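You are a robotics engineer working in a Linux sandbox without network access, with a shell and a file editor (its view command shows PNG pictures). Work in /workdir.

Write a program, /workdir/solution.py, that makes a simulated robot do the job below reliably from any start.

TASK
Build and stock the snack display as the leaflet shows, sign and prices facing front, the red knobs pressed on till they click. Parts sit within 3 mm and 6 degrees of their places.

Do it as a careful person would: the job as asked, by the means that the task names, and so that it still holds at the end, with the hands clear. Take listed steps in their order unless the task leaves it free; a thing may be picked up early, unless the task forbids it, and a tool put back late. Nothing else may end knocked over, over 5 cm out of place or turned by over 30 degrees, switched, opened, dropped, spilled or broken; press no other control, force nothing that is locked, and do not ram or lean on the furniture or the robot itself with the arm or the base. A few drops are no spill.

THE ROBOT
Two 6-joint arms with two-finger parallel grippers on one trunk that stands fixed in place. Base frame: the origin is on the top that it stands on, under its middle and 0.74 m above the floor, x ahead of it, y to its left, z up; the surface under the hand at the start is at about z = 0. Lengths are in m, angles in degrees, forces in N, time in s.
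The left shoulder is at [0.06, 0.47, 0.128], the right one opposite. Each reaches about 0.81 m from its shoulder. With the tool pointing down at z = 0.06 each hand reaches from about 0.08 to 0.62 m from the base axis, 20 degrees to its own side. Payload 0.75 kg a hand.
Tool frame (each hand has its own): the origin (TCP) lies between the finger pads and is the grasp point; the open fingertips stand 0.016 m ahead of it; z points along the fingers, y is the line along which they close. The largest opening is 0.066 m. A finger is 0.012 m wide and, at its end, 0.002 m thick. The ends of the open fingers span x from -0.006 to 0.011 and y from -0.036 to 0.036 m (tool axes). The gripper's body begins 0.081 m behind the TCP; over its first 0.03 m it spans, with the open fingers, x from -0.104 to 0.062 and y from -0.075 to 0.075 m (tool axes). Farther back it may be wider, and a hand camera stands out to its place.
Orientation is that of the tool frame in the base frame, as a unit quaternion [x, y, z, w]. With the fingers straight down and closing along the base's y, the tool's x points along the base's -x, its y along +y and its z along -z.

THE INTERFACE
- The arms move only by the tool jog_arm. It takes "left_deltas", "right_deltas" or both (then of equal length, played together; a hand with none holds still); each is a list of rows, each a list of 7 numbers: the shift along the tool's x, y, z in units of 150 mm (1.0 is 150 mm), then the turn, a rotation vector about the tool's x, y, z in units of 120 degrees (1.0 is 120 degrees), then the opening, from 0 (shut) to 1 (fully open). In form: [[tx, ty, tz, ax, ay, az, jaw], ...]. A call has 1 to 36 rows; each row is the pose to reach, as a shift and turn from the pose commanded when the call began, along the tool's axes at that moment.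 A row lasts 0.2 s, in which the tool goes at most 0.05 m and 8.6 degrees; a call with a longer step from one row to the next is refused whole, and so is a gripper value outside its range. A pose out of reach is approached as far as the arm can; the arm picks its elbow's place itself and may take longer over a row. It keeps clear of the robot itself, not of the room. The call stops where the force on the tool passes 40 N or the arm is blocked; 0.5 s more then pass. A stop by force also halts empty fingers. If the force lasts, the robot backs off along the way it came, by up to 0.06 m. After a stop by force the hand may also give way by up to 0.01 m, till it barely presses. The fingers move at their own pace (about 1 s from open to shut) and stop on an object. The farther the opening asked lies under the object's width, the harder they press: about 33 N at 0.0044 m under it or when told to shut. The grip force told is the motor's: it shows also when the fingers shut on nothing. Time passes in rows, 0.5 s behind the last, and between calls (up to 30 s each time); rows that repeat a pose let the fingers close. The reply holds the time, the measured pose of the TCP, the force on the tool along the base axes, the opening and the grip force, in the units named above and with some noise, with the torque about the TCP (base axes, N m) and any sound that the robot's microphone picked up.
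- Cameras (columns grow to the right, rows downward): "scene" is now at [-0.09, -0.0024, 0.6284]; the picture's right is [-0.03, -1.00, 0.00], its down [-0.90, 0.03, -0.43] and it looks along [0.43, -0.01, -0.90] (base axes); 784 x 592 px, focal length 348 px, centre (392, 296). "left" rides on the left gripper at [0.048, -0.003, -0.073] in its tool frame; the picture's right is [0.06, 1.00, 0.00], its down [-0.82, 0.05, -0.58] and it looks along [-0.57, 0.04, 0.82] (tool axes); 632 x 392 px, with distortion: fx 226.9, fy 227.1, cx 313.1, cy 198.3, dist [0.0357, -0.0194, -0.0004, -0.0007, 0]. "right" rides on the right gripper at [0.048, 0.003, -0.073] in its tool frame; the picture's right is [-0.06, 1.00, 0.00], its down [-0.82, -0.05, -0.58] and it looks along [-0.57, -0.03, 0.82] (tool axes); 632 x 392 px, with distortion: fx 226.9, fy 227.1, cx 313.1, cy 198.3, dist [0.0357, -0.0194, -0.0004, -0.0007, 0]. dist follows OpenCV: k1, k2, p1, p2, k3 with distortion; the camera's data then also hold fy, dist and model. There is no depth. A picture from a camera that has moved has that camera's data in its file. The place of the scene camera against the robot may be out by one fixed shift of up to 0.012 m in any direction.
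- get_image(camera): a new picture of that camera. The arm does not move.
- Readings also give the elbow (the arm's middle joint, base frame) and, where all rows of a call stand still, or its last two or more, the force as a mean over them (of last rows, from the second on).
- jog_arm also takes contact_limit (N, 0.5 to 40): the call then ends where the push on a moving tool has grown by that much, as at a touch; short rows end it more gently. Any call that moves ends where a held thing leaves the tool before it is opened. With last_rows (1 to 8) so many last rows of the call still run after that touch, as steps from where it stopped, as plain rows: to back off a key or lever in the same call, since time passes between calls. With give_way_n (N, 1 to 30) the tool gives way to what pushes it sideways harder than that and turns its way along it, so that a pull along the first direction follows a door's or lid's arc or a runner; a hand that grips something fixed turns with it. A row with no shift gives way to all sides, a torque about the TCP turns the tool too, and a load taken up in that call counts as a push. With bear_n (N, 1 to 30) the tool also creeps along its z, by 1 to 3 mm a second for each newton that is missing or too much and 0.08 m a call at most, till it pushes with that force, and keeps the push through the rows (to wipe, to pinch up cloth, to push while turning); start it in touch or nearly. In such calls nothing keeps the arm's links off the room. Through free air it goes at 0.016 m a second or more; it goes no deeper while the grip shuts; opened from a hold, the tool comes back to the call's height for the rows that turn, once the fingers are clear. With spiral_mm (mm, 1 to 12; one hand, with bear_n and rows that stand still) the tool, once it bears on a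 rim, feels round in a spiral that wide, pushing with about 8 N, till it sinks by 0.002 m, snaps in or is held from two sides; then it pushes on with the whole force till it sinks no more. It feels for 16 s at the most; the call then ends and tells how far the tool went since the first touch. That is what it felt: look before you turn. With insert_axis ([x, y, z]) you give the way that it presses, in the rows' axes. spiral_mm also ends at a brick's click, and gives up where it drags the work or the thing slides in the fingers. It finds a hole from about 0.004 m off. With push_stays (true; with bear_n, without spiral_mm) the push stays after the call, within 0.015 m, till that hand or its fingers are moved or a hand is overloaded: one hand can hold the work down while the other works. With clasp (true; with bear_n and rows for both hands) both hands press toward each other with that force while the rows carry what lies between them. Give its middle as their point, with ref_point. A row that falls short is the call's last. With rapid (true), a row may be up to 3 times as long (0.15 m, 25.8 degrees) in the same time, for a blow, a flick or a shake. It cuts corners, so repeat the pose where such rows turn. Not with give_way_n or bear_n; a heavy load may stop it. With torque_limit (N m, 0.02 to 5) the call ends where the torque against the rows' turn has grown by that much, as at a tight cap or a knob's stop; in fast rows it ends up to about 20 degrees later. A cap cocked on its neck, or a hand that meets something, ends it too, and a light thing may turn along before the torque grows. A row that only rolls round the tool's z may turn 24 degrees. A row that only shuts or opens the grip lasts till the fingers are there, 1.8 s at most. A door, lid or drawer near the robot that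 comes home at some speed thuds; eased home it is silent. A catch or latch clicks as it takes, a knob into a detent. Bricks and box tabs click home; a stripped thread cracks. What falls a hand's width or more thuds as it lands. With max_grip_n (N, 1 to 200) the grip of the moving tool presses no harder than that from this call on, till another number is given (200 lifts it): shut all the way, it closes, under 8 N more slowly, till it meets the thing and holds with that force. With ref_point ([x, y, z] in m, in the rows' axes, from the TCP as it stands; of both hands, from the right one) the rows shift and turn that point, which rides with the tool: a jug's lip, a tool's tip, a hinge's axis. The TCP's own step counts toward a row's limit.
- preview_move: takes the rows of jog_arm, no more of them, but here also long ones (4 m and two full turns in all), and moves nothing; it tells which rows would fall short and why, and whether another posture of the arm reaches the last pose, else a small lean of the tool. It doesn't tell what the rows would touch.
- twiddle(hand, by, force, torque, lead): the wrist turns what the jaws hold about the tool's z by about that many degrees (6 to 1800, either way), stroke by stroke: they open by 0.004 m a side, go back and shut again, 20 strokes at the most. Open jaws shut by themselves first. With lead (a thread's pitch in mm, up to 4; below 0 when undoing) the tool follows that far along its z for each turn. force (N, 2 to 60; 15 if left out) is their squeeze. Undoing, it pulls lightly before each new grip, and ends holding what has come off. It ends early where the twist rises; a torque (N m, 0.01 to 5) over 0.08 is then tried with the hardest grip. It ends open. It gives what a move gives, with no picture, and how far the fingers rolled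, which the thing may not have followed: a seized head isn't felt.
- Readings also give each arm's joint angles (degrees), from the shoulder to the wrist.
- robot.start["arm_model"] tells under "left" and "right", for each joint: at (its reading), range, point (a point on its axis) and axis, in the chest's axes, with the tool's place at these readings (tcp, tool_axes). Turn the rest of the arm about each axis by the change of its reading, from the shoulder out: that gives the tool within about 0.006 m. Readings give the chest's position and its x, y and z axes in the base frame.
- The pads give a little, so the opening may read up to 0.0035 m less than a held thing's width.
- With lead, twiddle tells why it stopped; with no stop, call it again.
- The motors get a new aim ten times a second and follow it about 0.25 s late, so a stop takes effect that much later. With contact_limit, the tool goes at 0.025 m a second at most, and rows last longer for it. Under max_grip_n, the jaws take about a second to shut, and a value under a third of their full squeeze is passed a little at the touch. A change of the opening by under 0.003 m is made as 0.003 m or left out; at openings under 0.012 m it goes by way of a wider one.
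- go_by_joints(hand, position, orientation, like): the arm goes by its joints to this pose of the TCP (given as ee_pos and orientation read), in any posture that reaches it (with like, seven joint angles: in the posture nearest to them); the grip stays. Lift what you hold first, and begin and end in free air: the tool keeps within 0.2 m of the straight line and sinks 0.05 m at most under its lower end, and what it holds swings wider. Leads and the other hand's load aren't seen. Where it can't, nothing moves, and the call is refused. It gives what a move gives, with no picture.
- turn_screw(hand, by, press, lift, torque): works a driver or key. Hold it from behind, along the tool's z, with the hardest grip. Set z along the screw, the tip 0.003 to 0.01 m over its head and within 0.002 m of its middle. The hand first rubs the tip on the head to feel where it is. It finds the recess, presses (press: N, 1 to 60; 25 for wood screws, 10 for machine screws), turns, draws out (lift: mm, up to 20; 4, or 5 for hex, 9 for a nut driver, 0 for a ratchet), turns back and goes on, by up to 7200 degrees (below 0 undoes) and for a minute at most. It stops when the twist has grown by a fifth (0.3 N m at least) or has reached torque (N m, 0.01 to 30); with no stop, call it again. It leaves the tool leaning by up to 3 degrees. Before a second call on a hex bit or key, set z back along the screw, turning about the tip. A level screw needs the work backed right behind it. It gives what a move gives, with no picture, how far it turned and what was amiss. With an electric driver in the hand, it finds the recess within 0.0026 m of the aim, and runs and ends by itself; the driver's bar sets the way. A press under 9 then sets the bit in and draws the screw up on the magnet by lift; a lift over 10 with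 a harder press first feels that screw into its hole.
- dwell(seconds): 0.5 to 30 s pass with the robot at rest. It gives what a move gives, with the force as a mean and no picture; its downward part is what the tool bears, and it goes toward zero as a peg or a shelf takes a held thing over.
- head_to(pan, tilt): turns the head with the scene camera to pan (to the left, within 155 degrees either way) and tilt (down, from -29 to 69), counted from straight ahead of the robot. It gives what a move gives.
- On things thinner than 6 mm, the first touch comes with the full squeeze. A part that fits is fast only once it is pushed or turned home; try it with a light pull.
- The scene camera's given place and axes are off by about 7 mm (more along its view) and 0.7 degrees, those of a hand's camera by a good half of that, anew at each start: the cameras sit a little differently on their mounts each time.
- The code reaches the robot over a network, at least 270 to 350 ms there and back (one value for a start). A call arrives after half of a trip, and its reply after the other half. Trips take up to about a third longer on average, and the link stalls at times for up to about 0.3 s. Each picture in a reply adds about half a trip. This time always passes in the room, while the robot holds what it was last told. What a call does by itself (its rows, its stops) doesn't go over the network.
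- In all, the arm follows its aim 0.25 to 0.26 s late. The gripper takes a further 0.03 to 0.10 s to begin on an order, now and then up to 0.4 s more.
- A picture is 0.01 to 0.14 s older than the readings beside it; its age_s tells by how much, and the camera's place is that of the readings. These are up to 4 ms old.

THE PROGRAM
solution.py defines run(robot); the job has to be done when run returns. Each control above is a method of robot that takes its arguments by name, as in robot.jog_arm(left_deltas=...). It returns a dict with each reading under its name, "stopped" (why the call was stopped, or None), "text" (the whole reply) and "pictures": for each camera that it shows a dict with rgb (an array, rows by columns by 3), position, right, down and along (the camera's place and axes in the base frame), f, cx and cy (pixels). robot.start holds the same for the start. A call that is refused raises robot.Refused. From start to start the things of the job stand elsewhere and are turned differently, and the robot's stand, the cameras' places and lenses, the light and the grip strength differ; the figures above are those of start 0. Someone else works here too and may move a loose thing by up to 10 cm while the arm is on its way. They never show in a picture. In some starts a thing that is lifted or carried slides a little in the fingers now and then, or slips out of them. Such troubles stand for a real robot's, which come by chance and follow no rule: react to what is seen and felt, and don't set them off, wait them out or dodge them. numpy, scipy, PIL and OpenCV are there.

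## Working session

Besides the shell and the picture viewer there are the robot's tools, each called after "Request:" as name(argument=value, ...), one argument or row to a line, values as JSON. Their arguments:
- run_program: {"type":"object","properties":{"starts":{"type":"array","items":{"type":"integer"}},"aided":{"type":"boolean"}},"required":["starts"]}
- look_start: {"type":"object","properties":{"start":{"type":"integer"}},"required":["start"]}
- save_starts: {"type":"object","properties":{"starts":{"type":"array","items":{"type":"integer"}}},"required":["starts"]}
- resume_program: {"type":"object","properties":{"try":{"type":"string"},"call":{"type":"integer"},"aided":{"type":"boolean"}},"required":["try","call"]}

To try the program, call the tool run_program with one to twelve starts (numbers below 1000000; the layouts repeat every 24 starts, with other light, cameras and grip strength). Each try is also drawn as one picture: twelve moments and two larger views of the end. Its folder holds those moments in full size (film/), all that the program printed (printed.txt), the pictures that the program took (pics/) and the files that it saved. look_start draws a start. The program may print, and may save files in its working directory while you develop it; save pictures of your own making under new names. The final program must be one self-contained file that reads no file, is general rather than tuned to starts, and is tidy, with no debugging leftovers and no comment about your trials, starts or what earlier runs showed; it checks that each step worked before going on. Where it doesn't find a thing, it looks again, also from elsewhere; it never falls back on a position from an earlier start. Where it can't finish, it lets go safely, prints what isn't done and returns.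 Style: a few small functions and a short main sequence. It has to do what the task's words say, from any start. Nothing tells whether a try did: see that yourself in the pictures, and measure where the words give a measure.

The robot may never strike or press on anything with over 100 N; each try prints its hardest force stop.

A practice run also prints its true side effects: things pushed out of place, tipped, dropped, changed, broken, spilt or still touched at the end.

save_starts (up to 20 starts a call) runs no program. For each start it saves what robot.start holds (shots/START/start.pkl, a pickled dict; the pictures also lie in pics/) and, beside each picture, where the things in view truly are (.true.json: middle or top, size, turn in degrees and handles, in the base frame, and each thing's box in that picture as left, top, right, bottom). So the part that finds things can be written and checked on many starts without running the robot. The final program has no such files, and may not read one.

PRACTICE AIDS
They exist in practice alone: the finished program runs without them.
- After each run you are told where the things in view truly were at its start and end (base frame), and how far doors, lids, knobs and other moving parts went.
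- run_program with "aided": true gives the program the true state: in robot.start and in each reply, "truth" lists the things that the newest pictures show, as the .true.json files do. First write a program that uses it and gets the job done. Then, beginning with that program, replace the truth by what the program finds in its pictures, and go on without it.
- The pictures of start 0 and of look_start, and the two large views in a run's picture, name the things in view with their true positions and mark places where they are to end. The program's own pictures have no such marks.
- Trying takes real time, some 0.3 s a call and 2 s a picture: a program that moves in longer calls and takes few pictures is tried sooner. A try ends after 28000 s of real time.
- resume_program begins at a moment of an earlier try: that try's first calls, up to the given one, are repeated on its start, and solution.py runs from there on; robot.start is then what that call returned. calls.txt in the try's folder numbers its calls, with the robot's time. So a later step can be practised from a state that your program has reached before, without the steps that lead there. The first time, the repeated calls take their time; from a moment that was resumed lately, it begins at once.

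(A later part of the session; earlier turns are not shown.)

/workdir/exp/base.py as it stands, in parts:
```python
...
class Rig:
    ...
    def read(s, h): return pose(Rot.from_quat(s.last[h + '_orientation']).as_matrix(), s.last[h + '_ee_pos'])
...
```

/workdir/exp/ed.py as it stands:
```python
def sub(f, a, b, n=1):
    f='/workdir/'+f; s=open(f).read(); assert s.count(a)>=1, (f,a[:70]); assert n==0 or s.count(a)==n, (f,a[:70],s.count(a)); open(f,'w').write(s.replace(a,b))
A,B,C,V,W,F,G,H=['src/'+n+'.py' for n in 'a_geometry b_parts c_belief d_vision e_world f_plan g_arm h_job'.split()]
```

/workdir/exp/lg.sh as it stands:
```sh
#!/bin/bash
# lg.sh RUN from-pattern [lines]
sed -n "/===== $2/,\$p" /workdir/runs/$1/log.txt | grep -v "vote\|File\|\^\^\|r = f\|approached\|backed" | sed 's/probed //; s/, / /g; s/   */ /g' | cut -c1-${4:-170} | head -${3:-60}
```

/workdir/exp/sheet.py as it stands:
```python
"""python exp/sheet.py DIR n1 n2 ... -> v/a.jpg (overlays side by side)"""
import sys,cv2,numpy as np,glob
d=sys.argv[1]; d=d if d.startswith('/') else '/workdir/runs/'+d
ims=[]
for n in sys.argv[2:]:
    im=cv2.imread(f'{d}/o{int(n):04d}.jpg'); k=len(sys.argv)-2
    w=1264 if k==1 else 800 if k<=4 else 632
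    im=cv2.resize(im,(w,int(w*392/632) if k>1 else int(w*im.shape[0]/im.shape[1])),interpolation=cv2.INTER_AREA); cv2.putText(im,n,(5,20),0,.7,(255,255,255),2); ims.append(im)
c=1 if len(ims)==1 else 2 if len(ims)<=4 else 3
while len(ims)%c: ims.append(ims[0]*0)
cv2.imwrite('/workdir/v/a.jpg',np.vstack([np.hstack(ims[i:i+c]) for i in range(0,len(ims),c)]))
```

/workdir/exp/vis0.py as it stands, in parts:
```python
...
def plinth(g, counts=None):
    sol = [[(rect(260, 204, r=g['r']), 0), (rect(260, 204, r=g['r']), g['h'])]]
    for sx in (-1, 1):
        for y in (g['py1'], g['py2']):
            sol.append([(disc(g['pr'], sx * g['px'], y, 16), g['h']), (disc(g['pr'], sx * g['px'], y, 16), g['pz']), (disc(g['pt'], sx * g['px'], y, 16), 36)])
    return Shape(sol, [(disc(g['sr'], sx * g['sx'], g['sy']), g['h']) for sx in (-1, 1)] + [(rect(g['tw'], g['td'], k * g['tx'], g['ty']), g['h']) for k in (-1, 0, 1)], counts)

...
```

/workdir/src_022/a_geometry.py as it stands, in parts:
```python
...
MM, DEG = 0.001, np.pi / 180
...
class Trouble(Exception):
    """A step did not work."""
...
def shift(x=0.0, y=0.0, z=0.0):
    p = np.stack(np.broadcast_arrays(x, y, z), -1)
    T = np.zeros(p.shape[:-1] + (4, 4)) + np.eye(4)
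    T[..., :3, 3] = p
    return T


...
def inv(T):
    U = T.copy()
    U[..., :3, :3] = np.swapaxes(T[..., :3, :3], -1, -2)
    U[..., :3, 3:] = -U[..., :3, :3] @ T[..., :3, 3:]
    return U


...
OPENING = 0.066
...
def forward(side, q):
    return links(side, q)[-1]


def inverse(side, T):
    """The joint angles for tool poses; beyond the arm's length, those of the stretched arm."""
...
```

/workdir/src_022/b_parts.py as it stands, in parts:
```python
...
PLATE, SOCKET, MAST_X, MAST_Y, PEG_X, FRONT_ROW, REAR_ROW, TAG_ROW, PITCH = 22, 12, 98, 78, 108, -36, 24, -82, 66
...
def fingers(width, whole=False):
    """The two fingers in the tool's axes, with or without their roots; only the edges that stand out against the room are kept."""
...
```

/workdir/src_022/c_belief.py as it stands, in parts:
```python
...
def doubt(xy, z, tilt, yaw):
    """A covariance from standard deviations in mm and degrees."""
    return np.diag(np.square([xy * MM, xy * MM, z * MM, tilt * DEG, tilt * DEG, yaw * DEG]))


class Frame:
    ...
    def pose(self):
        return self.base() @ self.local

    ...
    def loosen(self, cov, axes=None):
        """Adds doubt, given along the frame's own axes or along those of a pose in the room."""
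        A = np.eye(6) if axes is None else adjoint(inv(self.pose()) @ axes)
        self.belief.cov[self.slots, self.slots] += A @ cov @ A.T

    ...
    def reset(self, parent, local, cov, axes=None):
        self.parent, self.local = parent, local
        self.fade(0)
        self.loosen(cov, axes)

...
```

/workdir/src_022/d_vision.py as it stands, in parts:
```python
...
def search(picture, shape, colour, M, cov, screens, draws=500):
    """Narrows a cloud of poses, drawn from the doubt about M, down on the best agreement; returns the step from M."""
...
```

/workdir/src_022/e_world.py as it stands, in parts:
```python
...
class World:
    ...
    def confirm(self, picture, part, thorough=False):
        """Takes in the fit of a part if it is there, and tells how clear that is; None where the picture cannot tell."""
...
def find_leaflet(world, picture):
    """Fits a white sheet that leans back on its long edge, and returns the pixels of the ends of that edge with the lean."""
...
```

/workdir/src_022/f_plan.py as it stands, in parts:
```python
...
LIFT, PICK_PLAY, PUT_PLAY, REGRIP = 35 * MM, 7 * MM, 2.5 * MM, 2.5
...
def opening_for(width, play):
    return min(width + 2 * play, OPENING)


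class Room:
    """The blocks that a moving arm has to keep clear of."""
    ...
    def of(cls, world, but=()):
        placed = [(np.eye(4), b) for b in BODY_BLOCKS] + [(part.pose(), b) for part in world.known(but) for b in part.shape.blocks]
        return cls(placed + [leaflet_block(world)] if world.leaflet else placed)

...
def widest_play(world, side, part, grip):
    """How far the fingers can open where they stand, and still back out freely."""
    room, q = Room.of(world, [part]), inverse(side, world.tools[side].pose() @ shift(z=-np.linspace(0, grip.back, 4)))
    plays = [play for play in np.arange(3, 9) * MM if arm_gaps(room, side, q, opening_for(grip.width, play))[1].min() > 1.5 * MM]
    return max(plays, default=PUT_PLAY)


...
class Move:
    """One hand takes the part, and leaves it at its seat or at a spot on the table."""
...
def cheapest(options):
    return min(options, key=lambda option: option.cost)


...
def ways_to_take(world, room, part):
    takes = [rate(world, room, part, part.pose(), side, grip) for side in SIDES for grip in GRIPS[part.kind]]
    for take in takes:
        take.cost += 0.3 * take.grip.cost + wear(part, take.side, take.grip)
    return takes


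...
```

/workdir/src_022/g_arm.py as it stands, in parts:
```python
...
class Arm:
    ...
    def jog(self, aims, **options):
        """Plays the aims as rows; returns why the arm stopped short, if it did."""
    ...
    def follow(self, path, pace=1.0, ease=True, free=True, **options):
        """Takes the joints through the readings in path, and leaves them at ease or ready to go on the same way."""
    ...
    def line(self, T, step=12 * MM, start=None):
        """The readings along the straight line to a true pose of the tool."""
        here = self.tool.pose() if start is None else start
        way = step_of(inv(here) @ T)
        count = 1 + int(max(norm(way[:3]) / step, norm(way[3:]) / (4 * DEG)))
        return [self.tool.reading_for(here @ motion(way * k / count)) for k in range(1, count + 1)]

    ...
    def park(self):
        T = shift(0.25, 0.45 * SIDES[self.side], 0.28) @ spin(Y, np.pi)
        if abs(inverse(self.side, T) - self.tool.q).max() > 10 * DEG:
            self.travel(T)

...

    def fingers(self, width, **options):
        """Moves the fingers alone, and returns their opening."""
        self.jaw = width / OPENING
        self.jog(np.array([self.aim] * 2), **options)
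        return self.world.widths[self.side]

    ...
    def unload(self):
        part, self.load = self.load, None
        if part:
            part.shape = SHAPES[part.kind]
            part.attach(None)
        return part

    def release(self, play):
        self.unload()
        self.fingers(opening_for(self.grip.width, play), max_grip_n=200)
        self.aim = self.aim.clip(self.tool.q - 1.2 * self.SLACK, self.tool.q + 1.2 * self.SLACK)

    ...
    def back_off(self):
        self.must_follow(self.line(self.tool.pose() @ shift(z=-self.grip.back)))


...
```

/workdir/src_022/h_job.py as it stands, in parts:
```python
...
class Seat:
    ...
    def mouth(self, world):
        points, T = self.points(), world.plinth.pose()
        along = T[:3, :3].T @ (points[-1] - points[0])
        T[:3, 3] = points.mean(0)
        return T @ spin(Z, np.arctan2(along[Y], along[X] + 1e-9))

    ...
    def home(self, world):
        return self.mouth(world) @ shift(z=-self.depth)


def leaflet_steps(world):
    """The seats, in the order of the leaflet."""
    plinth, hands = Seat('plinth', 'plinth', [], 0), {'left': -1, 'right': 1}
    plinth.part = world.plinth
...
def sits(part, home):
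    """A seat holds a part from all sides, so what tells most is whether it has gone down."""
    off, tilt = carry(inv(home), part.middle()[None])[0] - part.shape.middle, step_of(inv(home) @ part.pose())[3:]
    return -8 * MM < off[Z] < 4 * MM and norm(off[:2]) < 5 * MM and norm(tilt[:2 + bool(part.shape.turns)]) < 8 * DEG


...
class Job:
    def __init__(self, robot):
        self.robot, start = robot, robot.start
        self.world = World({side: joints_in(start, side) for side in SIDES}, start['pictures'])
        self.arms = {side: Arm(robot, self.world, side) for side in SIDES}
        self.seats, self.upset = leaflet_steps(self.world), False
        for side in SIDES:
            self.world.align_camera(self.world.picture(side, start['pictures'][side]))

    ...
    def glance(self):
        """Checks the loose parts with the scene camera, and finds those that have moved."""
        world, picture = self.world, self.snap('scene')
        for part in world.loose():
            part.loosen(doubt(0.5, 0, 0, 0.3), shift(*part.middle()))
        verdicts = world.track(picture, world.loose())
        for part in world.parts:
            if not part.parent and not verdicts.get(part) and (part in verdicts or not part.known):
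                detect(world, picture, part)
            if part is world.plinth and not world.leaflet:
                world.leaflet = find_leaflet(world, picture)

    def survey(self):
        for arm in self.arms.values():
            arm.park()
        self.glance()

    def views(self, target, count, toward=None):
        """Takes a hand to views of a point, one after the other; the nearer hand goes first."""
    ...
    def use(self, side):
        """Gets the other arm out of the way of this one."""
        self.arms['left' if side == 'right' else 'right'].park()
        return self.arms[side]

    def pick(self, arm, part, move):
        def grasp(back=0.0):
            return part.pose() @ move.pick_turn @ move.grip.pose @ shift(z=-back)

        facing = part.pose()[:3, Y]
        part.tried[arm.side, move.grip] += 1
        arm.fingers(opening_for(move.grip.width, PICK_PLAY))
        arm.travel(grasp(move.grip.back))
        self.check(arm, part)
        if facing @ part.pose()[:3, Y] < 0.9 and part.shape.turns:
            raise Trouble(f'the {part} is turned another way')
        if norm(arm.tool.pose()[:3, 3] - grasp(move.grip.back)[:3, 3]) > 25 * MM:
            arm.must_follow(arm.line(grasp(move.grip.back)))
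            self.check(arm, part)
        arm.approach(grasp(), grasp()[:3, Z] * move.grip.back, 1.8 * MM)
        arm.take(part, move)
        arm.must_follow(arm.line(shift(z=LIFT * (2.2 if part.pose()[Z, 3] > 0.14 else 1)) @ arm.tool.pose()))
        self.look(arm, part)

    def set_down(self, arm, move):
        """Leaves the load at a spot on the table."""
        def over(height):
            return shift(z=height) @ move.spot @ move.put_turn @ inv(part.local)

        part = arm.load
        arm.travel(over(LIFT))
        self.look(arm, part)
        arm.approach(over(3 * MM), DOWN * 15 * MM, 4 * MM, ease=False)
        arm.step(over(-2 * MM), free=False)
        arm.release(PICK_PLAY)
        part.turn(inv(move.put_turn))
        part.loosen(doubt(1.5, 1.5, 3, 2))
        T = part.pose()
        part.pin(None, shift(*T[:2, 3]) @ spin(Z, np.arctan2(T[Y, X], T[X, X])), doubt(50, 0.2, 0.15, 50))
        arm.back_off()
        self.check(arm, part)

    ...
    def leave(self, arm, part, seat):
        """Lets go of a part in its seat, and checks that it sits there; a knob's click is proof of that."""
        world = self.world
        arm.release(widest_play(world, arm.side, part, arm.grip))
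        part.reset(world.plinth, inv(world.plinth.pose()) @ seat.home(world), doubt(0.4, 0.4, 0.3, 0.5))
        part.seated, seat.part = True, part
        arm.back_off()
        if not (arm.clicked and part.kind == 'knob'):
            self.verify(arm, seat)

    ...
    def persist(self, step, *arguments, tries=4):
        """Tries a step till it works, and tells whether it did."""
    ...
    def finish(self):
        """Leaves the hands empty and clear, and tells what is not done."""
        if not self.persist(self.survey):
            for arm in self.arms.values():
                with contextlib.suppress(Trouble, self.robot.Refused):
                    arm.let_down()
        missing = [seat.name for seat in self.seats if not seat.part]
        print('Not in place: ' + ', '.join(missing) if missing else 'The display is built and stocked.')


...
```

```bash
cd /workdir && cat > /tmp/e3.py <<'EOF'
exec(open('/workdir/exp/ed.py').read())
sub(H, '''        return self.mouth(world) @ shift(z=-self.depth)
''', '''        return self.mouth(world) @ shift(z=-self.depth)

    def fill(self, world, part):
        part.reset(world.plinth, inv(world.plinth.pose()) @ self.home(world), doubt(0.4, 0.4, 0.3, 0.5))
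        part.seated, self.part = True, part
''')
sub(H, '''        part.reset(world.plinth, inv(world.plinth.pose()) @ seat.home(world), doubt(0.4, 0.4, 0.3, 0.5))
        part.seated, seat.part = True, part
        arm.back_off()
''', '''        seat.fill(self.world, part)
        arm.back_off()
''')
sub(H, '''        world = self.world
        arm.release(widest_play(world, arm.side, part, arm.grip))
''', '''        arm.release(widest_play(self.world, arm.side, part, arm.grip), 8 * MM * (part.kind == 'knob'))
''')
sub(H, '''        part.reset(world.plinth, inv(world.plinth.pose()) @ seat.home(world), doubt(0.4, 0.4, 0.3, 0.5))

    def prepare''', '''        seat.fill(world, part)

    def leans(self, picture):
        """Whether the masts have rocked over in their sockets with the header on them; they do not come back by themselves."""
        world, header = self.world, self.sign.part
        header.loosen(np.diag([0, 0, 0, (4 * DEG) ** 2, 0, 0]), world.plinth.pose() @ shift(y=MAST_Y * MM, z=(PLATE - SOCKET) * MM))
        if world.confirm(picture, header) and not sits(header, self.sign.home(world)):
            return True
        self.sign.fill(world, header)
        return False

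    def review(self):
        """Glances over the table; a sign that leans is taken by the header and drawn upright."""
        world, header = self.world, self.sign.part
        for _ in range(4):
            picture = self.glance()
            if not (header and self.leans(picture)):
                return
            take = cheapest(ways_to_take(world, Room.of(world, [header]), header))
            arm = self.use(take.side)
            self.grasp(arm, header, Move(take.cost, take, take))
            with contextlib.suppress(Trouble):
                arm.follow(arm.line(self.sign.home(world) @ inv(header.local), 5 * MM), 0.5, contact_limit=25)
            arm.release(PICK_PLAY)
            self.sign.fill(world, header)
            arm.back_off()
            arm.park()
        raise Trouble('the sign stays leaning')

    def prepare''')
sub(H, '''        self.seats, self.upset = leaflet_steps(self.world), False
''', '''        self.seats, self.upset = leaflet_steps(self.world), False
        self.sign = next(seat for seat in self.seats if seat.kind == 'header')
''')
sub(H, '''                world.leaflet = find_leaflet(world, picture)
''', '''                world.leaflet = find_leaflet(world, picture)
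        return picture
''')
sub(H, '''    def pick(self, arm, part, move):
        def grasp(back=0.0):
''', '''    def grasp(self, arm, part, move):
        def hand(back=0.0):
''')
s=open('/workdir/'+H).read()
a=s.index('    def grasp(self'); b=s.index('    def set_down')
body=s[a:b]
head,rest=body.split('\n',1)
rest=rest.replace('grasp(','hand(').replace('''        arm.take(part, move)
''','''        arm.take(part, move)

    def pick(self, arm, part, move):
        self.grasp(arm, part, move)
''')
open('/workdir/'+H,'w').write(s[:a]+head+'\n'+rest+s[b:])
sub(H, '''            return
        self.glance()
        if not any(''', '''            return
        self.review()
        if not any(''')
sub(H, '''        missing = [seat.name for seat in self.seats if not seat.part]
''', '''        upright = self.persist(self.review)
        missing = [seat.name for seat in self.seats if not seat.part or (seat is self.sign and not upright)]
''')
sub(G, '''    def fingers(self, width, **options):
        """Moves the fingers alone, and returns their opening."""
        self.jaw = width / OPENING
        self.jog(np.array([self.aim] * 2), **options)
''', '''    def fingers(self, width, rise=0.0, **options):
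        """Moves the fingers, and returns their opening; a hand that has pressed has to rise meanwhile, or it springs down."""
        self.jaw = width / OPENING
        self.jog(inverse(self.side, shift(z=np.r_[0.5, 1, 1, 1, 1] * rise) @ forward(self.side, self.aim)) if rise else np.array([self.aim] * 2), **options)
''')
sub(G, '''    def release(self, play):
        self.unload()
        self.fingers(opening_for(self.grip.width, play), max_grip_n=200)
''', '''    def release(self, play, rise=0.0):
        self.unload()
        self.fingers(opening_for(self.grip.width, play), rise, max_grip_n=200)
''')
EOF
python /tmp/e3.py && ./build.sh && sed -n '/def grasp/,/def set_down/p' src/h_job.py; exp/lg.sh 022_start38 "right knob" 200 190 | grep -vE "grip|glance" | head -70
```

```text
2067 solution.py
    def grasp(self, arm, part, move):
        def hand(back=0.0):
            return part.pose() @ move.pick_turn @ move.grip.pose @ shift(z=-back)

        facing = part.pose()[:3, Y]
        part.tried[arm.side, move.grip] += 1
        arm.fingers(opening_for(move.grip.width, PICK_PLAY))
        arm.travel(hand(move.grip.back))
        self.check(arm, part)
        if facing @ part.pose()[:3, Y] < 0.9 and part.shape.turns:
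            raise Trouble(f'the {part} is turned another way')
        if norm(arm.tool.pose()[:3, 3] - hand(move.grip.back)[:3, 3]) > 25 * MM:
            arm.must_follow(arm.line(hand(move.grip.back)))
            self.check(arm, part)
        arm.approach(hand(), hand()[:3, Z] * move.grip.back, 1.8 * MM)
        arm.take(part, move)

    def pick(self, arm, part, move):
        self.grasp(arm, part, move)
        arm.must_follow(arm.line(shift(z=LIFT * (2.2 if part.pose()[Z, 3] > 0.14 else 1)) @ arm.tool.pose()))
        self.look(arm, part)

    def set_down(self, arm, move):
 184 452.0 ===== right knob
 185 452.0 look
 185 452.0 pick knob [179. 279. 16.] left w27@-2,20 lean-50 cost3.4
 188 461.3 look knob:ok(e0.69 p0.44 s1 n50 d0.6/0.1)
 190 465.9 look knob:ok(e0.60 p0.36 s0 n81 d0.3/0.0)
 194 473.1 look knob:ok(e0.57 p0.43 s4 n96 d1.5/2.5)
 194 473.1 in hand [ 0.7 0.6 1.2 0.2 -2.6 0. ]
 194 473.1 insert [ 0. -3.7 9. 24. 0. 0. ]
 196 483.0 look plinth:unseen knob:ok(e0.60 p0.52 s3 n96 d0.9/2.4) mast:ok(e0.48 p0.78 s0 n46 d0.4/0.0)
 196 483.0 [14.3 11.5 22.5 28.7 -0.9 -1.1] F [-3.8 7.1 -2.0] came over
 196 483.0 TROUBLE in run : the knob has shifted in the fingers
 196 483.0 recover
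 198 487.1 look
 200 493.4 look
 200 493.4 set down
 202 498.6 look knob:ok(e0.61 p0.19 s1 n94 d0.3/1.1)
 208 509.7 look knob:ok(e0.62 p0.31 s3 n86 d2.3/0.0)
 208 509.7 ===== right knob
 209 509.7 look
 209 509.7 pick knob [540. 299. 16.] left w27@-2,20 lean-50 cost4.5
 213 524.7 look knob:ok(e0.76 p0.59 s3 n50 d1.7/0.1)
 215 529.5 look knob:ok(e0.61 p0.57 s1 n83 d0.6/0.0)
 219 536.9 look knob:ok(e0.57 p0.59 s3 n100 d1.3/2.2)
 219 536.9 in hand [ 0.6 0.2 0.2 0.3 -2.3 0. ]
 219 536.9 insert [ 0. -3.7 9. 24. 0. 0. ]
 221 546.5 look plinth:unseen knob:ok(e0.57 p0.46 s1 n100 d0.6/1.6) mast:unseen
 221 546.5 [17.1 14.3 7.9 28.2 1.1 -0.3] F [3.6 -6.3 0.8] came over
 222 550.4 [-0.2 -4.2 16.9 24.0 0.4 -0.0] F [-3.1 4.9 -2.1] lined up False
 224 552.2 look plinth:unseen knob:ok(e0.61 p0.46 s1 n100 d0.3/1.2) mast:okW(e0.63 p0.06 s0 n38 d1.5/0.1)
 224 552.2 [-1.3 -6.0 9.9 24.6 -1.1 0.1] F [-3.3 5.3 -2.4] lined up False
 226 555.4 look plinth:unseen knob:ok(e0.62 p0.47 s0 n101 d0.2/0.6) mast:unseen
 226 555.4 [-1.9 -5.6 18.1 25.0 -1.1 0.2] F [-5.1 7.0 -2.0] lined up False
 228 559.1 look plinth:unseen knob:ok(e0.63 p0.46 s0 n100 d0.2/0.7) mast:unseen
 228 559.1 [-1.7 -3.4 10.0 24.4 -0.8 0.1] F [-4.8 7.8 -2.5] lined up True
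 233 566.9 look plinth:unseen knob:ok(e0.58 p0.61 s0 n101 d0.3/0.6) mast:unseen
 233 566.9 roll [-0.7,-1.6,5.6] [1.2,-1.4,2.0] [1.8,0.2,1.3] [2.6,-0.0,1.5]
 233 566.9 [3.2 -1.2 1.0 5.7 -0.4 -0.3] F [-0.2 0.2 3.1] rolled False
 235 570.8 look plinth:unseen knob:ok(e0.56 p0.51 s0 n99 d0.5/0.3) mast:unseen
 235 570.8 [1.3 -4.2 0.8 24.0 -0.1 -0.2] F [-3.1 4.8 -1.1] lined up False
 237 573.9 look plinth:unseen knob:ok(e0.55 p0.52 s0 n101 d0.3/0.3) mast:ok(e0.74 p0.10 s2 n26 d0.6/0.3)
 237 573.9 [-0.2 -5.5 6.0 24.0 -0.0 0.1] F [-2.0 4.4 -2.3] lined up False
 239 577.1 look plinth:unseen knob:ok(e0.58 p0.52 s0 n101 d0.3/0.3) mast:unseen
 239 577.1 [-1.1 -5.2 10.6 23.8 -0.3 0.3] F [-2.9 5.6 -2.8] lined up False
 241 580.3 look plinth:unseen knob:ok(e0.58 p0.52 s0 n101 d0.1/0.0) mast:unseen
 241 580.3 roll [-1.1,-1.7,14.5]
 241 580.3 [-1.6 -3.1 13.3 20.3 -0.7 -0.1] F [-4.8 7.0 -2.2] rolled False
 241 580.3 TROUBLE in run : the knob has shifted in the fingers
 241 580.3 recover
 243 584.6 look
 245 591.4 look
 245 591.4 set down
 247 596.4 look knob:okW(e0.63 p0.29 s1 n97 d1.7/5.1)
 252 605.3 look knob:ok(e0.54 p0.37 s3 n81 d2.3/0.0)
 252 605.3 ===== right knob
 253 605.3 look
 253 605.3 pick knob [539. 270. 16.] left w27@-1,21 lean-10 cost4.3 to [0.25 0. ]
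 256 616.8 look knob:ok(e0.77 p0.85 s3 n49 d2.0/0.1)
 258 620.3 look knob:ok(e0.76 p0.78 s2 n73 d0.7/0.0)
 262 627.3 look knob:ok(e0.59 p0.70 s1 n102 d0.4/0.1)
 262 627.3 in hand [ 0.6 0.4 0.7 -0. -0.4 -0. ]
 262 627.3 set down
 265 638.2 look knob:ok(e0.64 p0.54 s13 n98 d2.1/0.9)
 270 648.2 look knob:ok(e0.53 p0.37 s1 n77 d1.6/0.0)
 272 659.5 pick knob [249. 1. 16.] right w27@-1,21 lean-20 cost0.8
 276 667.8 look knob:ok(e0.61 p0.54 s1 n59 d0.3/0.0)
 278 671.6 look knob:ok(e0.57 p0.42 s0 n85 d0.4/0.1)
 282 679.2 look knob:ok(e0.55 p0.46 s4 n109 d1.6/0.1)
 282 679.2 in hand [-0.1 0.3 2.2 -0.1 0. -0. ]
 282 679.2 insert [ 3.7 0. 9. 0. 24. 0. ]
 284 689.5 look plinth:unseen knob:ok(e0.69 p0.28 s1 n109 d0.4/0.6) mast:ok(e0.59 p0.99 s6 n47 d0.9/0.4) mast:NO(e0.37 p0.34 s1 n63 d0.7/0.2)
```

```bash
cd /workdir && sed -n 60,135p dev/log.py | cut -c1-260; sed -n 1,12p runs/022_start38/replies.txt | cut -c1-500
```

```text
    setattr(cls, name, g)


def tracked(verdicts, w, p, subjects=()):
    DEV['shots'] += 1; k = 2 if p.camera.parent else 1
    im = cv2.resize(np.clip(p.rgb[:, :, ::-1], 0, 255).astype('u1'), None, fx=k, fy=k, interpolation=cv2.INTER_CUBIC)
    for a in w.known():
        for u in Outline(p, a.shape, inv(p.camera.pose()) @ a.pose(), w.screens(p, a)).pixels:
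            cv2.circle(im, tuple(np.round((u + .5) * k - .5).astype(int)), 0, {False: (0, 0, 255), None: (255, 0, 255)}.get(verdicts.get(a), (255, 255, 0) if a.colour != 'white' else (255, 0, 0)), -1)
    cv2.imwrite('o%04d.jpg' % DEV['calls'], im)
    fits = DEV.pop('fits', {})
    say('   look', *['%s:%s' % (str(a).replace(' ', '_'), 'unseen' if a not in verdicts else '%s(e%.2f p%.2f s%.0f n%d d%.1f/%.1f)' % (('ok' if verdicts[a] else 'NO') + 'W' * fits[a].wide, fits[a].edges, fits[a].paint, fits[a].surprise, fits[a].count, norm(fit


def before_track(w, p, subjects=()):
    if os.path.exists('/workdir/dev/KEEP'):
        with gzip.open('w%04d.pkl' % DEV['calls'], 'wb', 1) as f: Pick(f).dump((w, {k: v for k, v in DEV.get('raw', {}).items() if k != 'rgb'}, p.camera, list(subjects)))


def keep_state(job, seat):
    say('=====', seat.name)
    with gzip.open('state%04d.pkl' % DEV['calls'], 'wb', 1) as f: Pick(f).dump(job)


wrap(World, 'track', before_track, tracked)
wrap(World, 'fit', None, lambda r, w, p, a: (setattr(r, 'wide', DEV.get('nth', 0)), 'nth' in DEV and DEV.update(nth=DEV['nth'] + 1), DEV.setdefault('fits', {}).__setitem__(a, r)))
wrap(World, 'thorough_fit', lambda *a: DEV.update(nth=0), lambda r, w, p, a: (DEV.pop('nth'), DEV['fits'].__setitem__(a, r)))
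wrap(World, 'print_vote', None, lambda r, w, p, a: r and say('   vote', a, round(r, 2)))
wrap(Job, 'install', keep_state)
def things(j): say('   missing:', *[str(p) for p in j.world.parts if not p.known], '| loose:', *['%s%s' % (str(p).replace(' ', '_'), (p.middle() / MM).round().astype(int).tolist()) for p in j.world.loose()])
def probed(i, *h): say('   probed', six(motion(i.where())).tolist(), 'F', i.arm.reply[i.arm.side + '_contact_force'], *h)
def fwrap(name, after):
    f = globals()[name]
    def g(*a, **k):
        r = f(*a, **k); after(r, *a, **k); return r
    globals()[name] = g
wrap(Job, 'begin', None, lambda r, j: (things(j), [say('   faults', s, (a.tool.offsets(a.tool.q) / DEG).round(1)) for s, a in j.arms.items()]))
wrap(Job, 'recover', lambda j: say('recover'))
wrap(Job, 'search', lambda j, p: say('search', p))
wrap(Job, 'glance', lambda j: say('glance'))
fwrap('detect', lambda r, w, p, a, *_: DEV['calls'] > 7 and say('   detect', a, round(r, 2), (a.middle() / MM).round(), 'up', a.pose()[2, :3].round(1)))
fwrap('sits', lambda r, p, home: say('   sits', six(inv(home) @ p.pose()), r))
wrap(Job, 'pick', lambda j, a, p, m: say('pick', p, (p.middle() / MM).round(), gripname(m)), lambda r, j, a, p, m: say('   in hand', six(m.grip.pose @ p.local)))
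wrap(Job, 'prepare', lambda j: (keep_state(j, Seat('prepare', '', [], 0)), say('   leaflet', j.world.leaflet and (on_table(j.world.cameras['scene'].view, j.world.leaflet[0])[:, :2].ravel().round(3).tolist(), round(j.world.leaflet[1] / DEG)))))
wrap(Insertion, 'come_over', None, lambda r, i: probed(i, 'came over'))
wrap(Job, 'set_down', lambda *a: say('set down'))
wrap(Job, 'leave', lambda j, a, p, s: say('leave; in hand', six(a.grip.pose @ inv(a.tool.pose()) @ p.pose())))
wrap(Insertion, 'run', lambda i: (DEV.update(ins=i), say('insert', six(i.way[1]))))
wrap(Insertion, 'line_up', None, lambda r, i, *_: probed(i, 'lined up', r))
wrap(Insertion, 'roll_in', lambda i: DEV.update(roll=[]), lambda r, i: (say('   roll', *DEV.pop('roll')), probed(i, 'rolled', r)))
wrap(Arm, 'step', None, lambda r, a, *_, **k: 'roll' in DEV and DEV['roll'].append(str(six(motion(DEV['ins'].where()))[:3].tolist()).replace(' ', '')))
wrap(Insertion, 'sink', None, lambda r, i: probed(i, 'sunk', r))
wrap(Arm, 'press', None, lambda r, a, f, *_: probed(DEV['ins'], 'pressed', f))
wrap(Arm, 'fingers', lambda a, *_, **k: DEV.update(T0=a.tool.pose()), lambda r, a, w, **k: say('   grip %.1f -> %.1f' % (w / MM, r / MM), a.reply[a.side + '_finger_force'], 'tool moved', ((a.tool.pose() - DEV['T0'])[:3, 3] / MM).round(1)))
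wrap(Arm, 'approach', lambda *a, **k: DEV.update(c0=DEV['calls']), lambda r, a, T, *w, **k: say('   approached', six(inv(T) @ a.tool.pose()), 'in', DEV['calls'] - DEV['c0']))
for n in ('travel', 'must_follow'): wrap(Arm, n)
final_run = run


def run(robot):
    DEV['robot'] = robot = Counted(robot); t0 = time.process_time()
    for f in ('log.txt', 'replies.txt'): open(f, 'w')
    try:
        resume = open('/workdir/dev/RESUME').read().split() if os.path.exists('/workdir/dev/RESUME') else None
        if resume:
            DEV['calls'] = int(resume[1]); job = Unpick(gzip.open('/workdir/runs/%s/state%04d.pkl' % (resume[0], DEV['calls']), 'rb')).load()
            job.build(); job.finish()
        else: final_run(robot)
    except Trouble as t: print('TROUBLE', t)
    except Exception: say(traceback.format_exc()); print(traceback.format_exc()[-300:])
    say('end; cpu %.0f' % (time.process_time() - t0))
#1 jog_arm {'left_deltas': 5} {'stopped': None, 'time': 2.1, 'left_ee_pos': [0.3424, 0.054, 0.2797], 'left_orientation': [0.002, 0.998, -0.049, 0.032], 'left_contact_force': [4.5, -6.9, 5.0], 'left_ft_torque': [0.13, 0.05, -0.03], 'left_width': 0.066, 'left_finger_force': 0.1, 'left_joint angles': [55.8, 31.4, 0.0, 34.0, 0.1, 108.0, 55.6], 'left_elbow': [0.1761, 0.2991, 0.3532], 'right_ee_pos': [0.365, -0.2688, 0.222], 'right_orientation': [0.0, 1.0, 0.002, 0.001], 'right_contact_force': [1.4, 0
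#2 jog_arm {'right_deltas': 5} {'stopped': None, 'time': 3.9, 'left_ee_pos': [0.3423, 0.054, 0.2796], 'left_orientation': [0.002, 0.998, -0.049, 0.032], 'left_contact_force': [4.3, -6.1, 4.2], 'left_ft_torque': [0.11, 0.05, -0.02], 'left_width': 0.066, 'left_finger_force': 0.1, 'left_joint angles': [55.8, 31.3, 0.0, 34.1, 0.1, 107.9, 55.6], 'left_elbow': [0.1761, 0.2991, 0.3532], 'right_ee_pos': [0.3472, -0.281, 0.2835], 'right_orientation': [0.001, 0.996, 0.049, 0.073], 'right_contact_force': [
#3 head_to {'pan': 0, 'tilt': 58} {'stopped': None, 'time': 5.5, 'left_ee_pos': [0.3422, 0.0541, 0.2797], 'left_orientation': [0.002, 0.998, -0.049, 0.032], 'left_contact_force': [3.5, -5.9, 3.6], 'left_ft_torque': [0.05, 0.05, -0.02], 'left_width': 0.066, 'left_finger_force': 0.1, 'left_joint angles': [55.8, 31.3, 0.0, 34.1, 0.1, 107.9, 55.6], 'left_elbow': [0.1761, 0.2991, 0.3532], 'right_ee_pos': [0.3471, -0.281, 0.2834], 'right_orientation': [0.001, 0.996, 0.049, 0.073], 'right_contact_force
#4 jog_arm {'left_deltas': 13} {'stopped': None, 'time': 9.0, 'left_ee_pos': [0.2504, 0.4536, 0.2788], 'left_orientation': [0.001, 1.0, -0.008, 0.003], 'left_contact_force': [1.3, -0.1, 1.5], 'left_ft_torque': [0.06, 0.08, -0.01], 'left_width': 0.066, 'left_finger_force': 0.0, 'left_joint angles': [4.1, -31.0, 0.0, 108.9, 0.9, 101.7, 4.1], 'left_elbow': [-0.043, 0.477, 0.4161], 'right_ee_pos': [0.3469, -0.2811, 0.2834], 'right_orientation': [0.001, 0.996, 0.049, 0.073], 'right_contact_force': [0
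#5 jog_arm {'right_deltas': 8} {'stopped': None, 'time': 11.5, 'left_ee_pos': [0.2503, 0.4535, 0.2786], 'left_orientation': [0.001, 1.0, -0.008, 0.003], 'left_contact_force': [0.9, 0.1, 0.3], 'left_ft_torque': [0.03, 0.0, -0.01], 'left_width': 0.066, 'left_finger_force': 0.1, 'left_joint angles': [4.1, -31.0, 0.0, 109.0, 0.9, 101.7, 4.1], 'left_elbow': [-0.043, 0.477, 0.4161], 'right_ee_pos': [0.2485, -0.4522, 0.2797], 'right_orientation': [0.001, 1.0, 0.003, 0.003], 'right_contact_force': [-0.1
#7 jog_arm {'left_deltas': 15} {'stopped': None, 'time': 22.5, 'left_ee_pos': [0.3634, 0.0196, 0.1356], 'left_orientation': [0.288, 0.946, -0.037, 0.144], 'left_contact_force': [0.8, -1.7, 1.3], 'left_ft_torque': [0.09, 0.02, 0.01], 'left_width': 0.066, 'left_finger_force': 0.1, 'left_joint angles': [58.9, 27.9, 0.0, 69.5, -8.5, 67.6, 27.2], 'left_elbow': [0.1601, 0.3048, 0.3648], 'right_ee_pos': [0.2481, -0.4519, 0.2797], 'right_orientation': [0.0, 1.0, 0.003, 0.003], 'right_contact_force': [0.
#9 jog_arm {'left_deltas': 22} {'stopped': None, 'time': 29.2, 'left_ee_pos': [0.3374, 0.0036, 0.1401], 'left_orientation': [0.993, 0.01, 0.118, 0.004], 'left_contact_force': [-0.8, 0.8, -0.7], 'left_ft_torque': [-0.02, -0.06, -0.01], 'left_width': 0.066, 'left_finger_force': 0.0, 'left_joint angles': [63.7, 34.6, 0.0, 56.8, -12.2, 82.3, -114.3], 'left_elbow': [0.1568, 0.274, 0.341], 'right_ee_pos': [0.248, -0.4518, 0.2797], 'right_orientation': [0.0, 1.0, 0.003, 0.003], 'right_contact_force': [
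#11 jog_arm {'left_deltas': 21} {'stopped': None, 'time': 35.8, 'left_ee_pos': [0.3642, 0.0258, 0.1358], 'left_orientation': [0.199, 0.977, -0.071, 0.024], 'left_contact_force': [4.4, -5.6, 0.5], 'left_ft_torque': [0.02, -0.01, 0.0], 'left_width': 0.066, 'left_finger_force': 0.0, 'left_joint angles': [54.1, 32.8, 0.0, 59.9, 4.2, 79.8, 30.4], 'left_elbow': [0.1852, 0.2979, 0.3481], 'right_ee_pos': [0.2478, -0.4518, 0.2798], 'right_orientation': [0.0, 1.0, 0.003, 0.003], 'right_contact_force': [0.
#12 jog_arm {'left_deltas': 16} {'stopped': None, 'time': 39.8, 'left_ee_pos': [0.3857, 0.0385, 0.1464], 'left_orientation': [-0.676, 0.722, -0.073, -0.13], 'left_contact_force': [3.7, -4.7, 1.1], 'left_ft_torque': [0.05, 0.09, -0.04], 'left_width': 0.066, 'left_finger_force': 0.0, 'left_joint angles': [47.5, 31.8, 0.0, 60.9, 15.1, 78.9, 132.0], 'left_elbow': [0.2009, 0.316, 0.351], 'right_ee_pos': [0.2478, -0.4518, 0.2798], 'right_orientation': [0.0, 1.0, 0.003, 0.003], 'right_contact_force': [
#14 jog_arm {'left_deltas': 15} {'stopped': None, 'time': 44.9, 'left_ee_pos': [0.2399, 0.4419, 0.2807], 'left_orientation': [0.007, 0.999, -0.046, -0.004], 'left_contact_force': [0.7, 0.0, -0.1], 'left_ft_torque': [-0.01, -0.1, 0.05], 'left_width': 0.066, 'left_finger_force': 0.0, 'left_joint angles': [3.0, -32.4, 0.0, 109.7, 5.5, 103.0, 3.4], 'left_elbow': [-0.05, 0.4761, 0.413], 'right_ee_pos': [0.2477, -0.4517, 0.2799], 'right_orientation': [0.0, 1.0, 0.003, 0.003], 'right_contact_force': [1
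#15 jog_arm {'right_deltas': 23} {'stopped': None, 'time': 50.4, 'left_ee_pos': [0.2399, 0.4421, 0.2811], 'left_orientation': [0.006, 0.999, -0.047, -0.004], 'left_contact_force': [-0.6, 0.8, -0.6], 'left_ft_torque': [0.0, -0.06, 0.03], 'left_width': 0.066, 'left_finger_force': 0.1, 'left_joint angles': [2.9, -32.4, 0.0, 109.6, 5.5, 103.0, 3.4], 'left_elbow': [-0.051, 0.4759, 0.413], 'right_ee_pos': [0.376, -0.0234, 0.1372], 'right_orientation': [-0.493, 0.862, 0.057, 0.105], 'right_contact_forc
#17 jog_arm {'right_deltas': 21} {'stopped': None, 'time': 56.6, 'left_ee_pos': [0.2398, 0.4421, 0.2812], 'left_orientation': [0.006, 0.999, -0.047, -0.004], 'left_contact_force': [0.3, -0.7, 0.5], 'left_ft_torque': [-0.01, -0.04, 0.01], 'left_width': 0.066, 'left_finger_force': 0.1, 'left_joint angles': [2.9, -32.4, 0.0, 109.6, 5.6, 103.0, 3.4], 'left_elbow': [-0.051, 0.4759, 0.413], 'right_ee_pos': [0.3972, -0.0352, 0.1333], 'right_orientation': [0.609, 0.784, 0.089, -0.08], 'right_contact_for
```

```bash
cd /workdir && sed -i "s/lambda r, a, w, \*\*k: say('   grip/lambda r, a, w, *_, **k: say('   grip/" dev/log.py && cat > exp/ins.py <<'EOF'
"""one row per insertion: kind, posture, attempts"""
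import sys,glob,re,ast,numpy as np,collections
rows=[]
for run in sys.argv[1].split(','):
  for d in sorted(glob.glob('/workdir/runs/%s_start*'%run)):
    R={}
    for l in open(d+'/replies.txt'):
        m=re.match(r'#(\d+) ',l); q={s:re.search(r"'%s_joint angles': (\[.*?\])"%s,l) for s in ('left','right')}
        if m and q['left']: R[int(m[1])]={s:np.array(eval(v[1]))[[0,1,3,4,5,6]] for s,v in q.items()}
    cur=None
    for l in open(d+'/log.txt'):
        t=l.split()
        if len(t)<3 or not t[0].isdigit(): continue
        n=int(t[0])
        if t[2]=='=====': seat=' '.join(t[3:])
        if t[2]=='pick': m=re.search(r'(left|right) (w\S+) lean(\S+) cost([\d.]+)',l); pk=m
        if t[2]=='insert': cur=dict(d=d[-2:],seat=seat,side=pk[1],grip=pk[2],lean=int(pk[3]),cost=float(pk[4]),rolls=0,lines=0,n=n,ok=False,q=None); rows.append(cur)
        if cur:
            if 'lined up' in l: cur['lines']+=1
            if 'rolled' in l:
                cur['rolls']+=1
            if 'came over' in l or 'rolled' in l: cur['q']=R[max(k for k in R if k<=n)][cur['side']]
            if t[2]=='leave;': cur['ok']=True; cur=None
            elif 'TROUBLE' in l: cur=None
kinds=sys.argv[2:]
for kind in ('mast','header','knob','riser','shelf','bag','tag'):
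    r=[x for x in rows if x['seat'].endswith(kind)]
    print(kind,len(r),'first',sum(x['rolls']==1 and x['ok'] for x in r),'fail',sum(not x['ok'] for x in r),'rolls',sum(x['rolls'] for x in r))
    if kind in kinds:
        for x in sorted(r,key=lambda x:(x['grip'],x['lean'])):
            if x['q'] is None: continue
            q=np.radians(x['q']); rad=.306*np.sin(q[1]+.197)+.3*np.sin(q[1]+q[2])
            print('  ',x['d'],x['n'],x['seat'][:8],x['side'][0],x['grip'],x['lean'],x['cost'],'r%.2f'%rad,*x['q'].round().astype(int),'|',x['rolls'],x['lines'],'' if x['ok'] else 'FAIL')
EOF
python exp/ins.py 022 knob tag
```

```text
mast 24 first 17 fail 0 rolls 36
header 12 first 12 fail 0 rolls 12
knob 26 first 13 fail 2 rolls 43
   36 145 right kn l w27@-1,21 -30 1.5 r0.49 53 28 53 8 69 -18 | 1 2 
   38 155 left kno l w27@-1,21 -30 1.1 r0.48 38 24 60 14 71 -22 | 2 6 
   40 196 left kno l w27@-1,21 -30 1.3 r0.49 47 29 52 -1 66 -10 | 1 2 
   41 162 left kno l w27@-1,21 -30 1.9 r0.40 36 7 85 0 57 8 | 1 2 
   37 269 right kn l w27@-1,21 -20 1.4 r0.46 68 22 62 5 78 -14 | 1 2 
   38 282 right kn r w27@-1,21 -20 0.8 r0.47 45 23 60 -4 77 -2 | 1 2 
   42 135 left kno l w27@-1,21 -20 0.9 r0.45 39 18 68 2 73 -2 | 1 2 
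   43 134 left kno l w27@-1,21 -20 1.2 r0.45 38 19 66 -5 76 0 | 2 4 
   44 195 left kno l w27@-1,21 -20 1.4 r0.47 66 24 58 13 82 -36 | 1 2 
   45 140 left kno l w27@-1,21 -20 1.1 r0.45 31 19 66 12 79 -25 | 2 3 
   47 127 left kno l w27@-1,21 -20 1.3 r0.44 39 17 69 -2 73 -6 | 3 8 
   36 120 left kno l w27@-1,21 -10 1.0 r0.44 67 16 69 8 93 -93 | 1 2 
   39 144 left kno l w27@-1,21 -10 0.9 r0.44 54 17 67 3 83 12 | 1 2 
   38 194 right kn l w27@-2,20 -50 3.4 r0.53 58 37 51 -22 30 4 | 0 0 FAIL
   38 219 right kn l w27@-2,20 -50 4.5 r0.52 58 35 51 -11 39 -1 | 2 7 FAIL
   40 224 right kn r w27@-2,20 -50 3.6 r0.44 24 16 78 42 65 -68 | 2 7 
   42 163 right kn l w27@-2,20 -50 2.0 r0.52 54 34 48 -4 53 15 | 3 7 
   46 184 left kno l w27@-2,20 -50 2.4 r0.53 52 40 41 0 54 -6 | 2 4 
   47 193 right kn l w27@-2,20 -50 2.7 r0.51 55 34 51 -11 52 11 | 1 4 
   37 237 left kno l w27@-2,21 -40 1.8 r0.52 55 36 43 -2 63 3 | 2 4 
   39 170 right kn l w27@-2,21 -40 2.1 r0.50 36 29 55 14 58 -6 | 1 4 
   41 188 right kn l w27@-2,21 -40 2.9 r0.52 48 38 38 2 68 4 | 2 4 
   43 181 right kn l w27@-2,21 -40 4.2 r0.54 51 48 21 -2 75 -2 | 5 16 
   45 173 right kn l w27@-2,21 -40 2.0 r0.53 50 39 38 1 69 3 | 3 9 
   46 216 right kn l w27@-2,21 -40 2.1 r0.50 58 30 54 29 76 -61 | 1 4 
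   44 221 right kn l w27@0,21 0 2.0 r0.35 56 -1 91 2 90 -38 | 1 2 
riser 24 first 22 fail 0 rolls 26
shelf 24 first 21 fail 0 rolls 28
bag 73 first 65 fail 1 rolls 92
tag 38 first 21 fail 2 rolls 86
   37 713 blue tag l w36@0,30 -50 6.7 r0.32 36 14 127 79 44 -125 | 1 2 
   37 667 green ta l w36@0,32 -30 4.2 r0.41 39 20 105 35 46 -81 | 1 3 
   37 600 pink tag l w36@0,32 30 0.9 r0.46 34 28 91 34 52 98 | 2 3 
   39 573 pink tag r w36@0,32 30 1.8 r0.41 39 21 103 42 41 107 | 1 4 
   39 603 green ta r w36@0,32 30 1.3 r0.46 34 29 89 39 49 107 | 1 2 
   40 733 blue tag r w36@0,32 30 1.2 r0.38 64 16 110 -32 46 -93 | 5 12 
   45 584 pink tag l w36@0,32 30 1.4 r0.35 66 12 118 -42 44 -89 | 1 2 
   46 612 pink tag l w36@0,32 30 1.0 r0.48 36 32 85 30 51 103 | 1 3 
   46 658 green ta l w36@0,32 30 1.0 r0.42 40 23 100 33 44 102 | 1 2 
   46 705 blue tag l w36@0,32 30 1.2 r0.37 46 16 113 37 37 103 | 3 7 
   39 629 blue tag r w36@0,33 10 3.4 r0.56 35 48 50 14 77 126 | 1 2 
   36 525 green ta r w36@0,33 20 2.1 r0.33 60 7 122 3 32 158 | 3 8 
   38 636 pink tag l w36@0,33 20 1.5 r0.41 67 20 102 -27 49 -100 | 3 6 
   38 683 green ta l w36@0,33 20 1.7 r0.47 70 29 85 -24 58 -102 | 8 18 FAIL
   38 815 blue tag r w36@0,33 20 2.1 r0.45 71 27 91 -28 59 -92 | 3 7 
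   40 590 pink tag r w36@0,33 20 1.7 r0.52 68 38 69 -16 67 -106 | 1 4 
   40 622 green ta r w36@0,33 20 1.5 r0.45 65 26 91 -20 56 -103 | 5 16 
   41 545 pink tag l w36@0,33 20 1.4 r0.38 62 14 110 -22 48 -94 | 2 3 
   41 580 green ta l w36@0,33 20 1.6 r0.46 65 26 89 -17 61 -99 | 6 14 
   41 660 blue tag r w36@0,33 20 1.4 r0.50 67 36 75 -18 64 -110 | 1 3 
   42 573 pink tag l w36@0,33 20 1.6 r0.39 65 17 107 -21 49 -97 | 1 2 
   42 601 green ta r w36@0,33 20 3.7 r0.54 71 44 60 -18 73 -100 | 3 8 
   42 654 blue tag r w36@0,33 20 1.6 r0.48 69 31 83 -20 62 -98 | 2 3 
   43 548 pink tag l w36@0,33 20 1.5 r0.39 64 17 107 -29 50 -102 | 2 3 
   43 584 green ta r w36@0,33 20 2.3 r0.55 71 44 58 -25 69 -101 | 8 24 FAIL
   45 627 green ta l w36@0,33 20 1.3 r0.42 66 21 100 -25 52 -104 | 1 2 
   47 685 pink tag l w36@0,33 20 1.7 r0.39 66 16 109 -28 49 -99 | 1 2 
   47 714 green ta r w36@0,33 20 2.8 r0.56 70 46 50 -10 76 -104 | 4 13 
   47 779 blue tag r w36@0,33 20 2.2 r0.49 70 32 79 -17 62 -99 | 4 11 
   36 498 pink tag r w36@0,38 -15 3.0 r0.34 72 7 118 -6 40 -3 | 1 2 
   36 575 blue tag r w36@0,38 -15 3.8 r0.37 51 12 112 3 43 -30 | 1 2 
   38 784 green ta l w36@0,38 -15 2.1 r0.49 67 32 79 -12 62 67 | 1 4 
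   43 692 green ta r w36@0,38 -15 2.8 r0.57 68 52 42 -14 82 68 | 1 2 
   43 718 blue tag r w36@0,38 -15 3.2 r0.51 66 36 72 -15 67 69 | 1 2 
   44 695 blue tag l w36@0,38 -15 2.5 r0.53 41 41 63 10 89 -145 | 2 3 
   45 656 blue tag l w36@0,38 -15 2.2 r0.49 66 33 78 -14 65 68 | 1 2 
   44 607 pink tag r w36@0,38 0 4.9 r0.57 54 51 41 -1 86 63 | 1 2 
   44 651 green ta l w36@0,38 10 3.2 r0.57 47 50 45 8 93 42 | 1 2 
```

```bash
cd /workdir && awk '$1>=676 && $1<=730' runs/022_start38/log.txt | cut -c1-175 | grep -vE "lined up"; python exp/sheet.py 022_start38 683 685 688 694 786 789
```

```text
 677 1505.9    look green_tag:okW(e0.73 p0.89 s2 n63 d1.8/0.9)
 679 1509.8    look green_tag:ok(e0.95 p0.99 s3 n67 d1.0/0.3)
 680 1513.1    approached [-0.5  0.9  0.5  0.  -0.  -0.3] in 1
 681 1514.5    grip 0.0 -> 34.7 32.6 tool moved [ 0.  -0.1  0. ]
 683 1516.6    look green_tag:ok(e0.89 p1.00 s16 n83 d2.3/4.9)
 683 1516.6    in hand [ 0.2 -1.5 -0.4 -4.8  0.   0.1]
 683 1516.6 insert [ -3.8  -3.8  10.5 -22.5  10.5   0. ]
 686 1528.0    look plinth:ok(e0.90 p0.95 s3 n304 d1.3/0.2) green_tag:ok(e0.90 p0.98 s1 n81 d0.7/0.4)
 686 1528.0    probed [-15.1, -21.7, 63.3, -25.4, 11.4, 0.2] F [-2.4, 6.9, -1.7] came over
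 689 1533.7    look plinth:ok(e0.90 p0.79 s1 n198 d0.4/0.1) pink_bag:NO(e0.51 p0.22 s1 n118 d0.1/0.1) green_tag:ok(e0.76 p0.98 s0 n55 d0.4/0.1)
 694 1541.0    look plinth:ok(e0.81 p0.75 s1 n175 d0.2/0.1) green_tag:ok(e0.92 p0.99 s0 n57 d0.7/0.2)
 694 1541.0    roll [-2.5,-2.9,7.7] [-1.1,-1.2,2.8] [1.3,0.4,1.4] [1.6,1.1,0.3]
 694 1541.0    probed [0.4, 0.3, -1.1, -4.6, 1.9, 0.2] F [2.0, -6.6, 1.6] rolled False
 696 1545.7    look plinth:ok(e0.92 p0.80 s1 n190 d0.7/0.1) blue_bag:NO(e0.41 p0.38 s0 n120 d0.1/0.1) green_tag:ok(e0.76 p0.98 s0 n78 d0.6/0.3)
 701 1553.3    look plinth:ok(e0.77 p0.88 s1 n172 d0.2/0.1) green_tag:ok(e0.92 p1.00 s1 n52 d0.9/0.1)
 701 1553.3    roll [-2.3,-2.1,8.2] [-0.8,-1.6,3.6] [0.6,0.7,2.3] [0.9,0.7,1.3]
 701 1553.3    probed [-0.3, 0.9, -0.0, -4.7, 1.6, 0.0] F [1.9, -5.5, 1.0] rolled False
 704 1559.5    look plinth:ok(e0.88 p0.97 s1 n190 d0.4/0.1) pink_bag:NO(e0.33 p0.36 s4 n106 d0.3/0.1) green_tag:ok(e0.77 p0.97 s0 n50 d0.7/0.1)
 706 1563.0    look plinth:ok(e0.84 p0.96 s1 n196 d0.3/0.1) pink_bag:NO(e0.36 p0.37 s1 n105 d0.2/0.1) green_tag:ok(e0.80 p0.99 s0 n50 d0.5/0.1)
 708 1565.9    look plinth:ok(e0.86 p0.93 s1 n184 d0.3/0.1) pink_bag:NO(e0.35 p0.37 s3 n104 d0.3/0.1) green_tag:ok(e0.79 p0.99 s0 n49 d0.3/0.1)
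 714 1574.5    look plinth:ok(e0.88 p0.82 s0 n139 d0.1/0.1) green_tag:ok(e0.96 p1.00 s0 n49 d0.3/0.1)
 714 1574.5    roll [1.9,-2.3,6.6] [2.4,-1.4,1.3] [1.4,0.2,-0.0] [2.0,1.2,-1.3] [2.3,2.4,-1.8]
 714 1574.5    probed [0.8, 2.1, -2.9, 0.7, -0.3, -0.1] F [-2.7, 4.9, 11.3] rolled False
 716 1579.1    look plinth:ok(e0.76 p0.75 s0 n161 d0.4/0.0) pink_bag:NO(e0.38 p0.29 s2 n104 d0.2/0.1) green_tag:ok(e0.78 p0.99 s0 n49 d0.2/0.2)
 718 1582.1    look plinth:ok(e0.80 p0.76 s0 n167 d0.1/0.0) green_tag:ok(e0.75 p0.99 s0 n49 d0.2/0.2)
 720 1585.0    look plinth:ok(e0.73 p0.73 s1 n161 d0.3/0.1) pink_bag:NO(e0.40 p0.32 s1 n100 d0.2/0.0) green_tag:ok(e0.81 p0.99 s0 n49 d0.2/0.2)
 725 1592.6    look plinth:ok(e0.79 p0.80 s1 n153 d0.2/0.1) green_tag:ok(e0.94 p0.94 s0 n49 d0.2/0.1)
 725 1592.6    roll [1.3,-2.3,5.9] [1.7,-0.2,4.4] [0.6,2.5,1.8] [1.3,2.4,1.5]
 725 1592.6    probed [-0.2, 2.2, 0.4, -4.4, -3.0, 0.2] F [0.8, 0.0, 2.2] rolled False
 728 1598.5    look plinth:ok(e0.84 p0.70 s2 n215 d0.9/0.1) green_tag:ok(e0.74 p1.00 s0 n49 d0.5/0.3)[ WARN:0@0.057] global loadsave.cpp:275 findDecoder imread_('/workdir/runs/022_start38/o0685.jpg'): can't open/read file: check file path/integrity
Traceback (most recent call last):
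  File "/workdir/exp/sheet.py", line 8, in <module>
    im=cv2.resize(im,(w,int(w*392/632) if k>1 else int(w*im.shape[0]/im.shape[1])),interpolation=cv2.INTER_AREA); cv2.putText(im,n,(5,20),0,.7,(255,255,255),2); ims.append(im)
cv2.error: OpenCV(4.12.0) /io/opencv/modules/imgproc/src/resize.cpp:4208: error: (-215:Assertion failed) !ssize.empty() in function 'resize'
```

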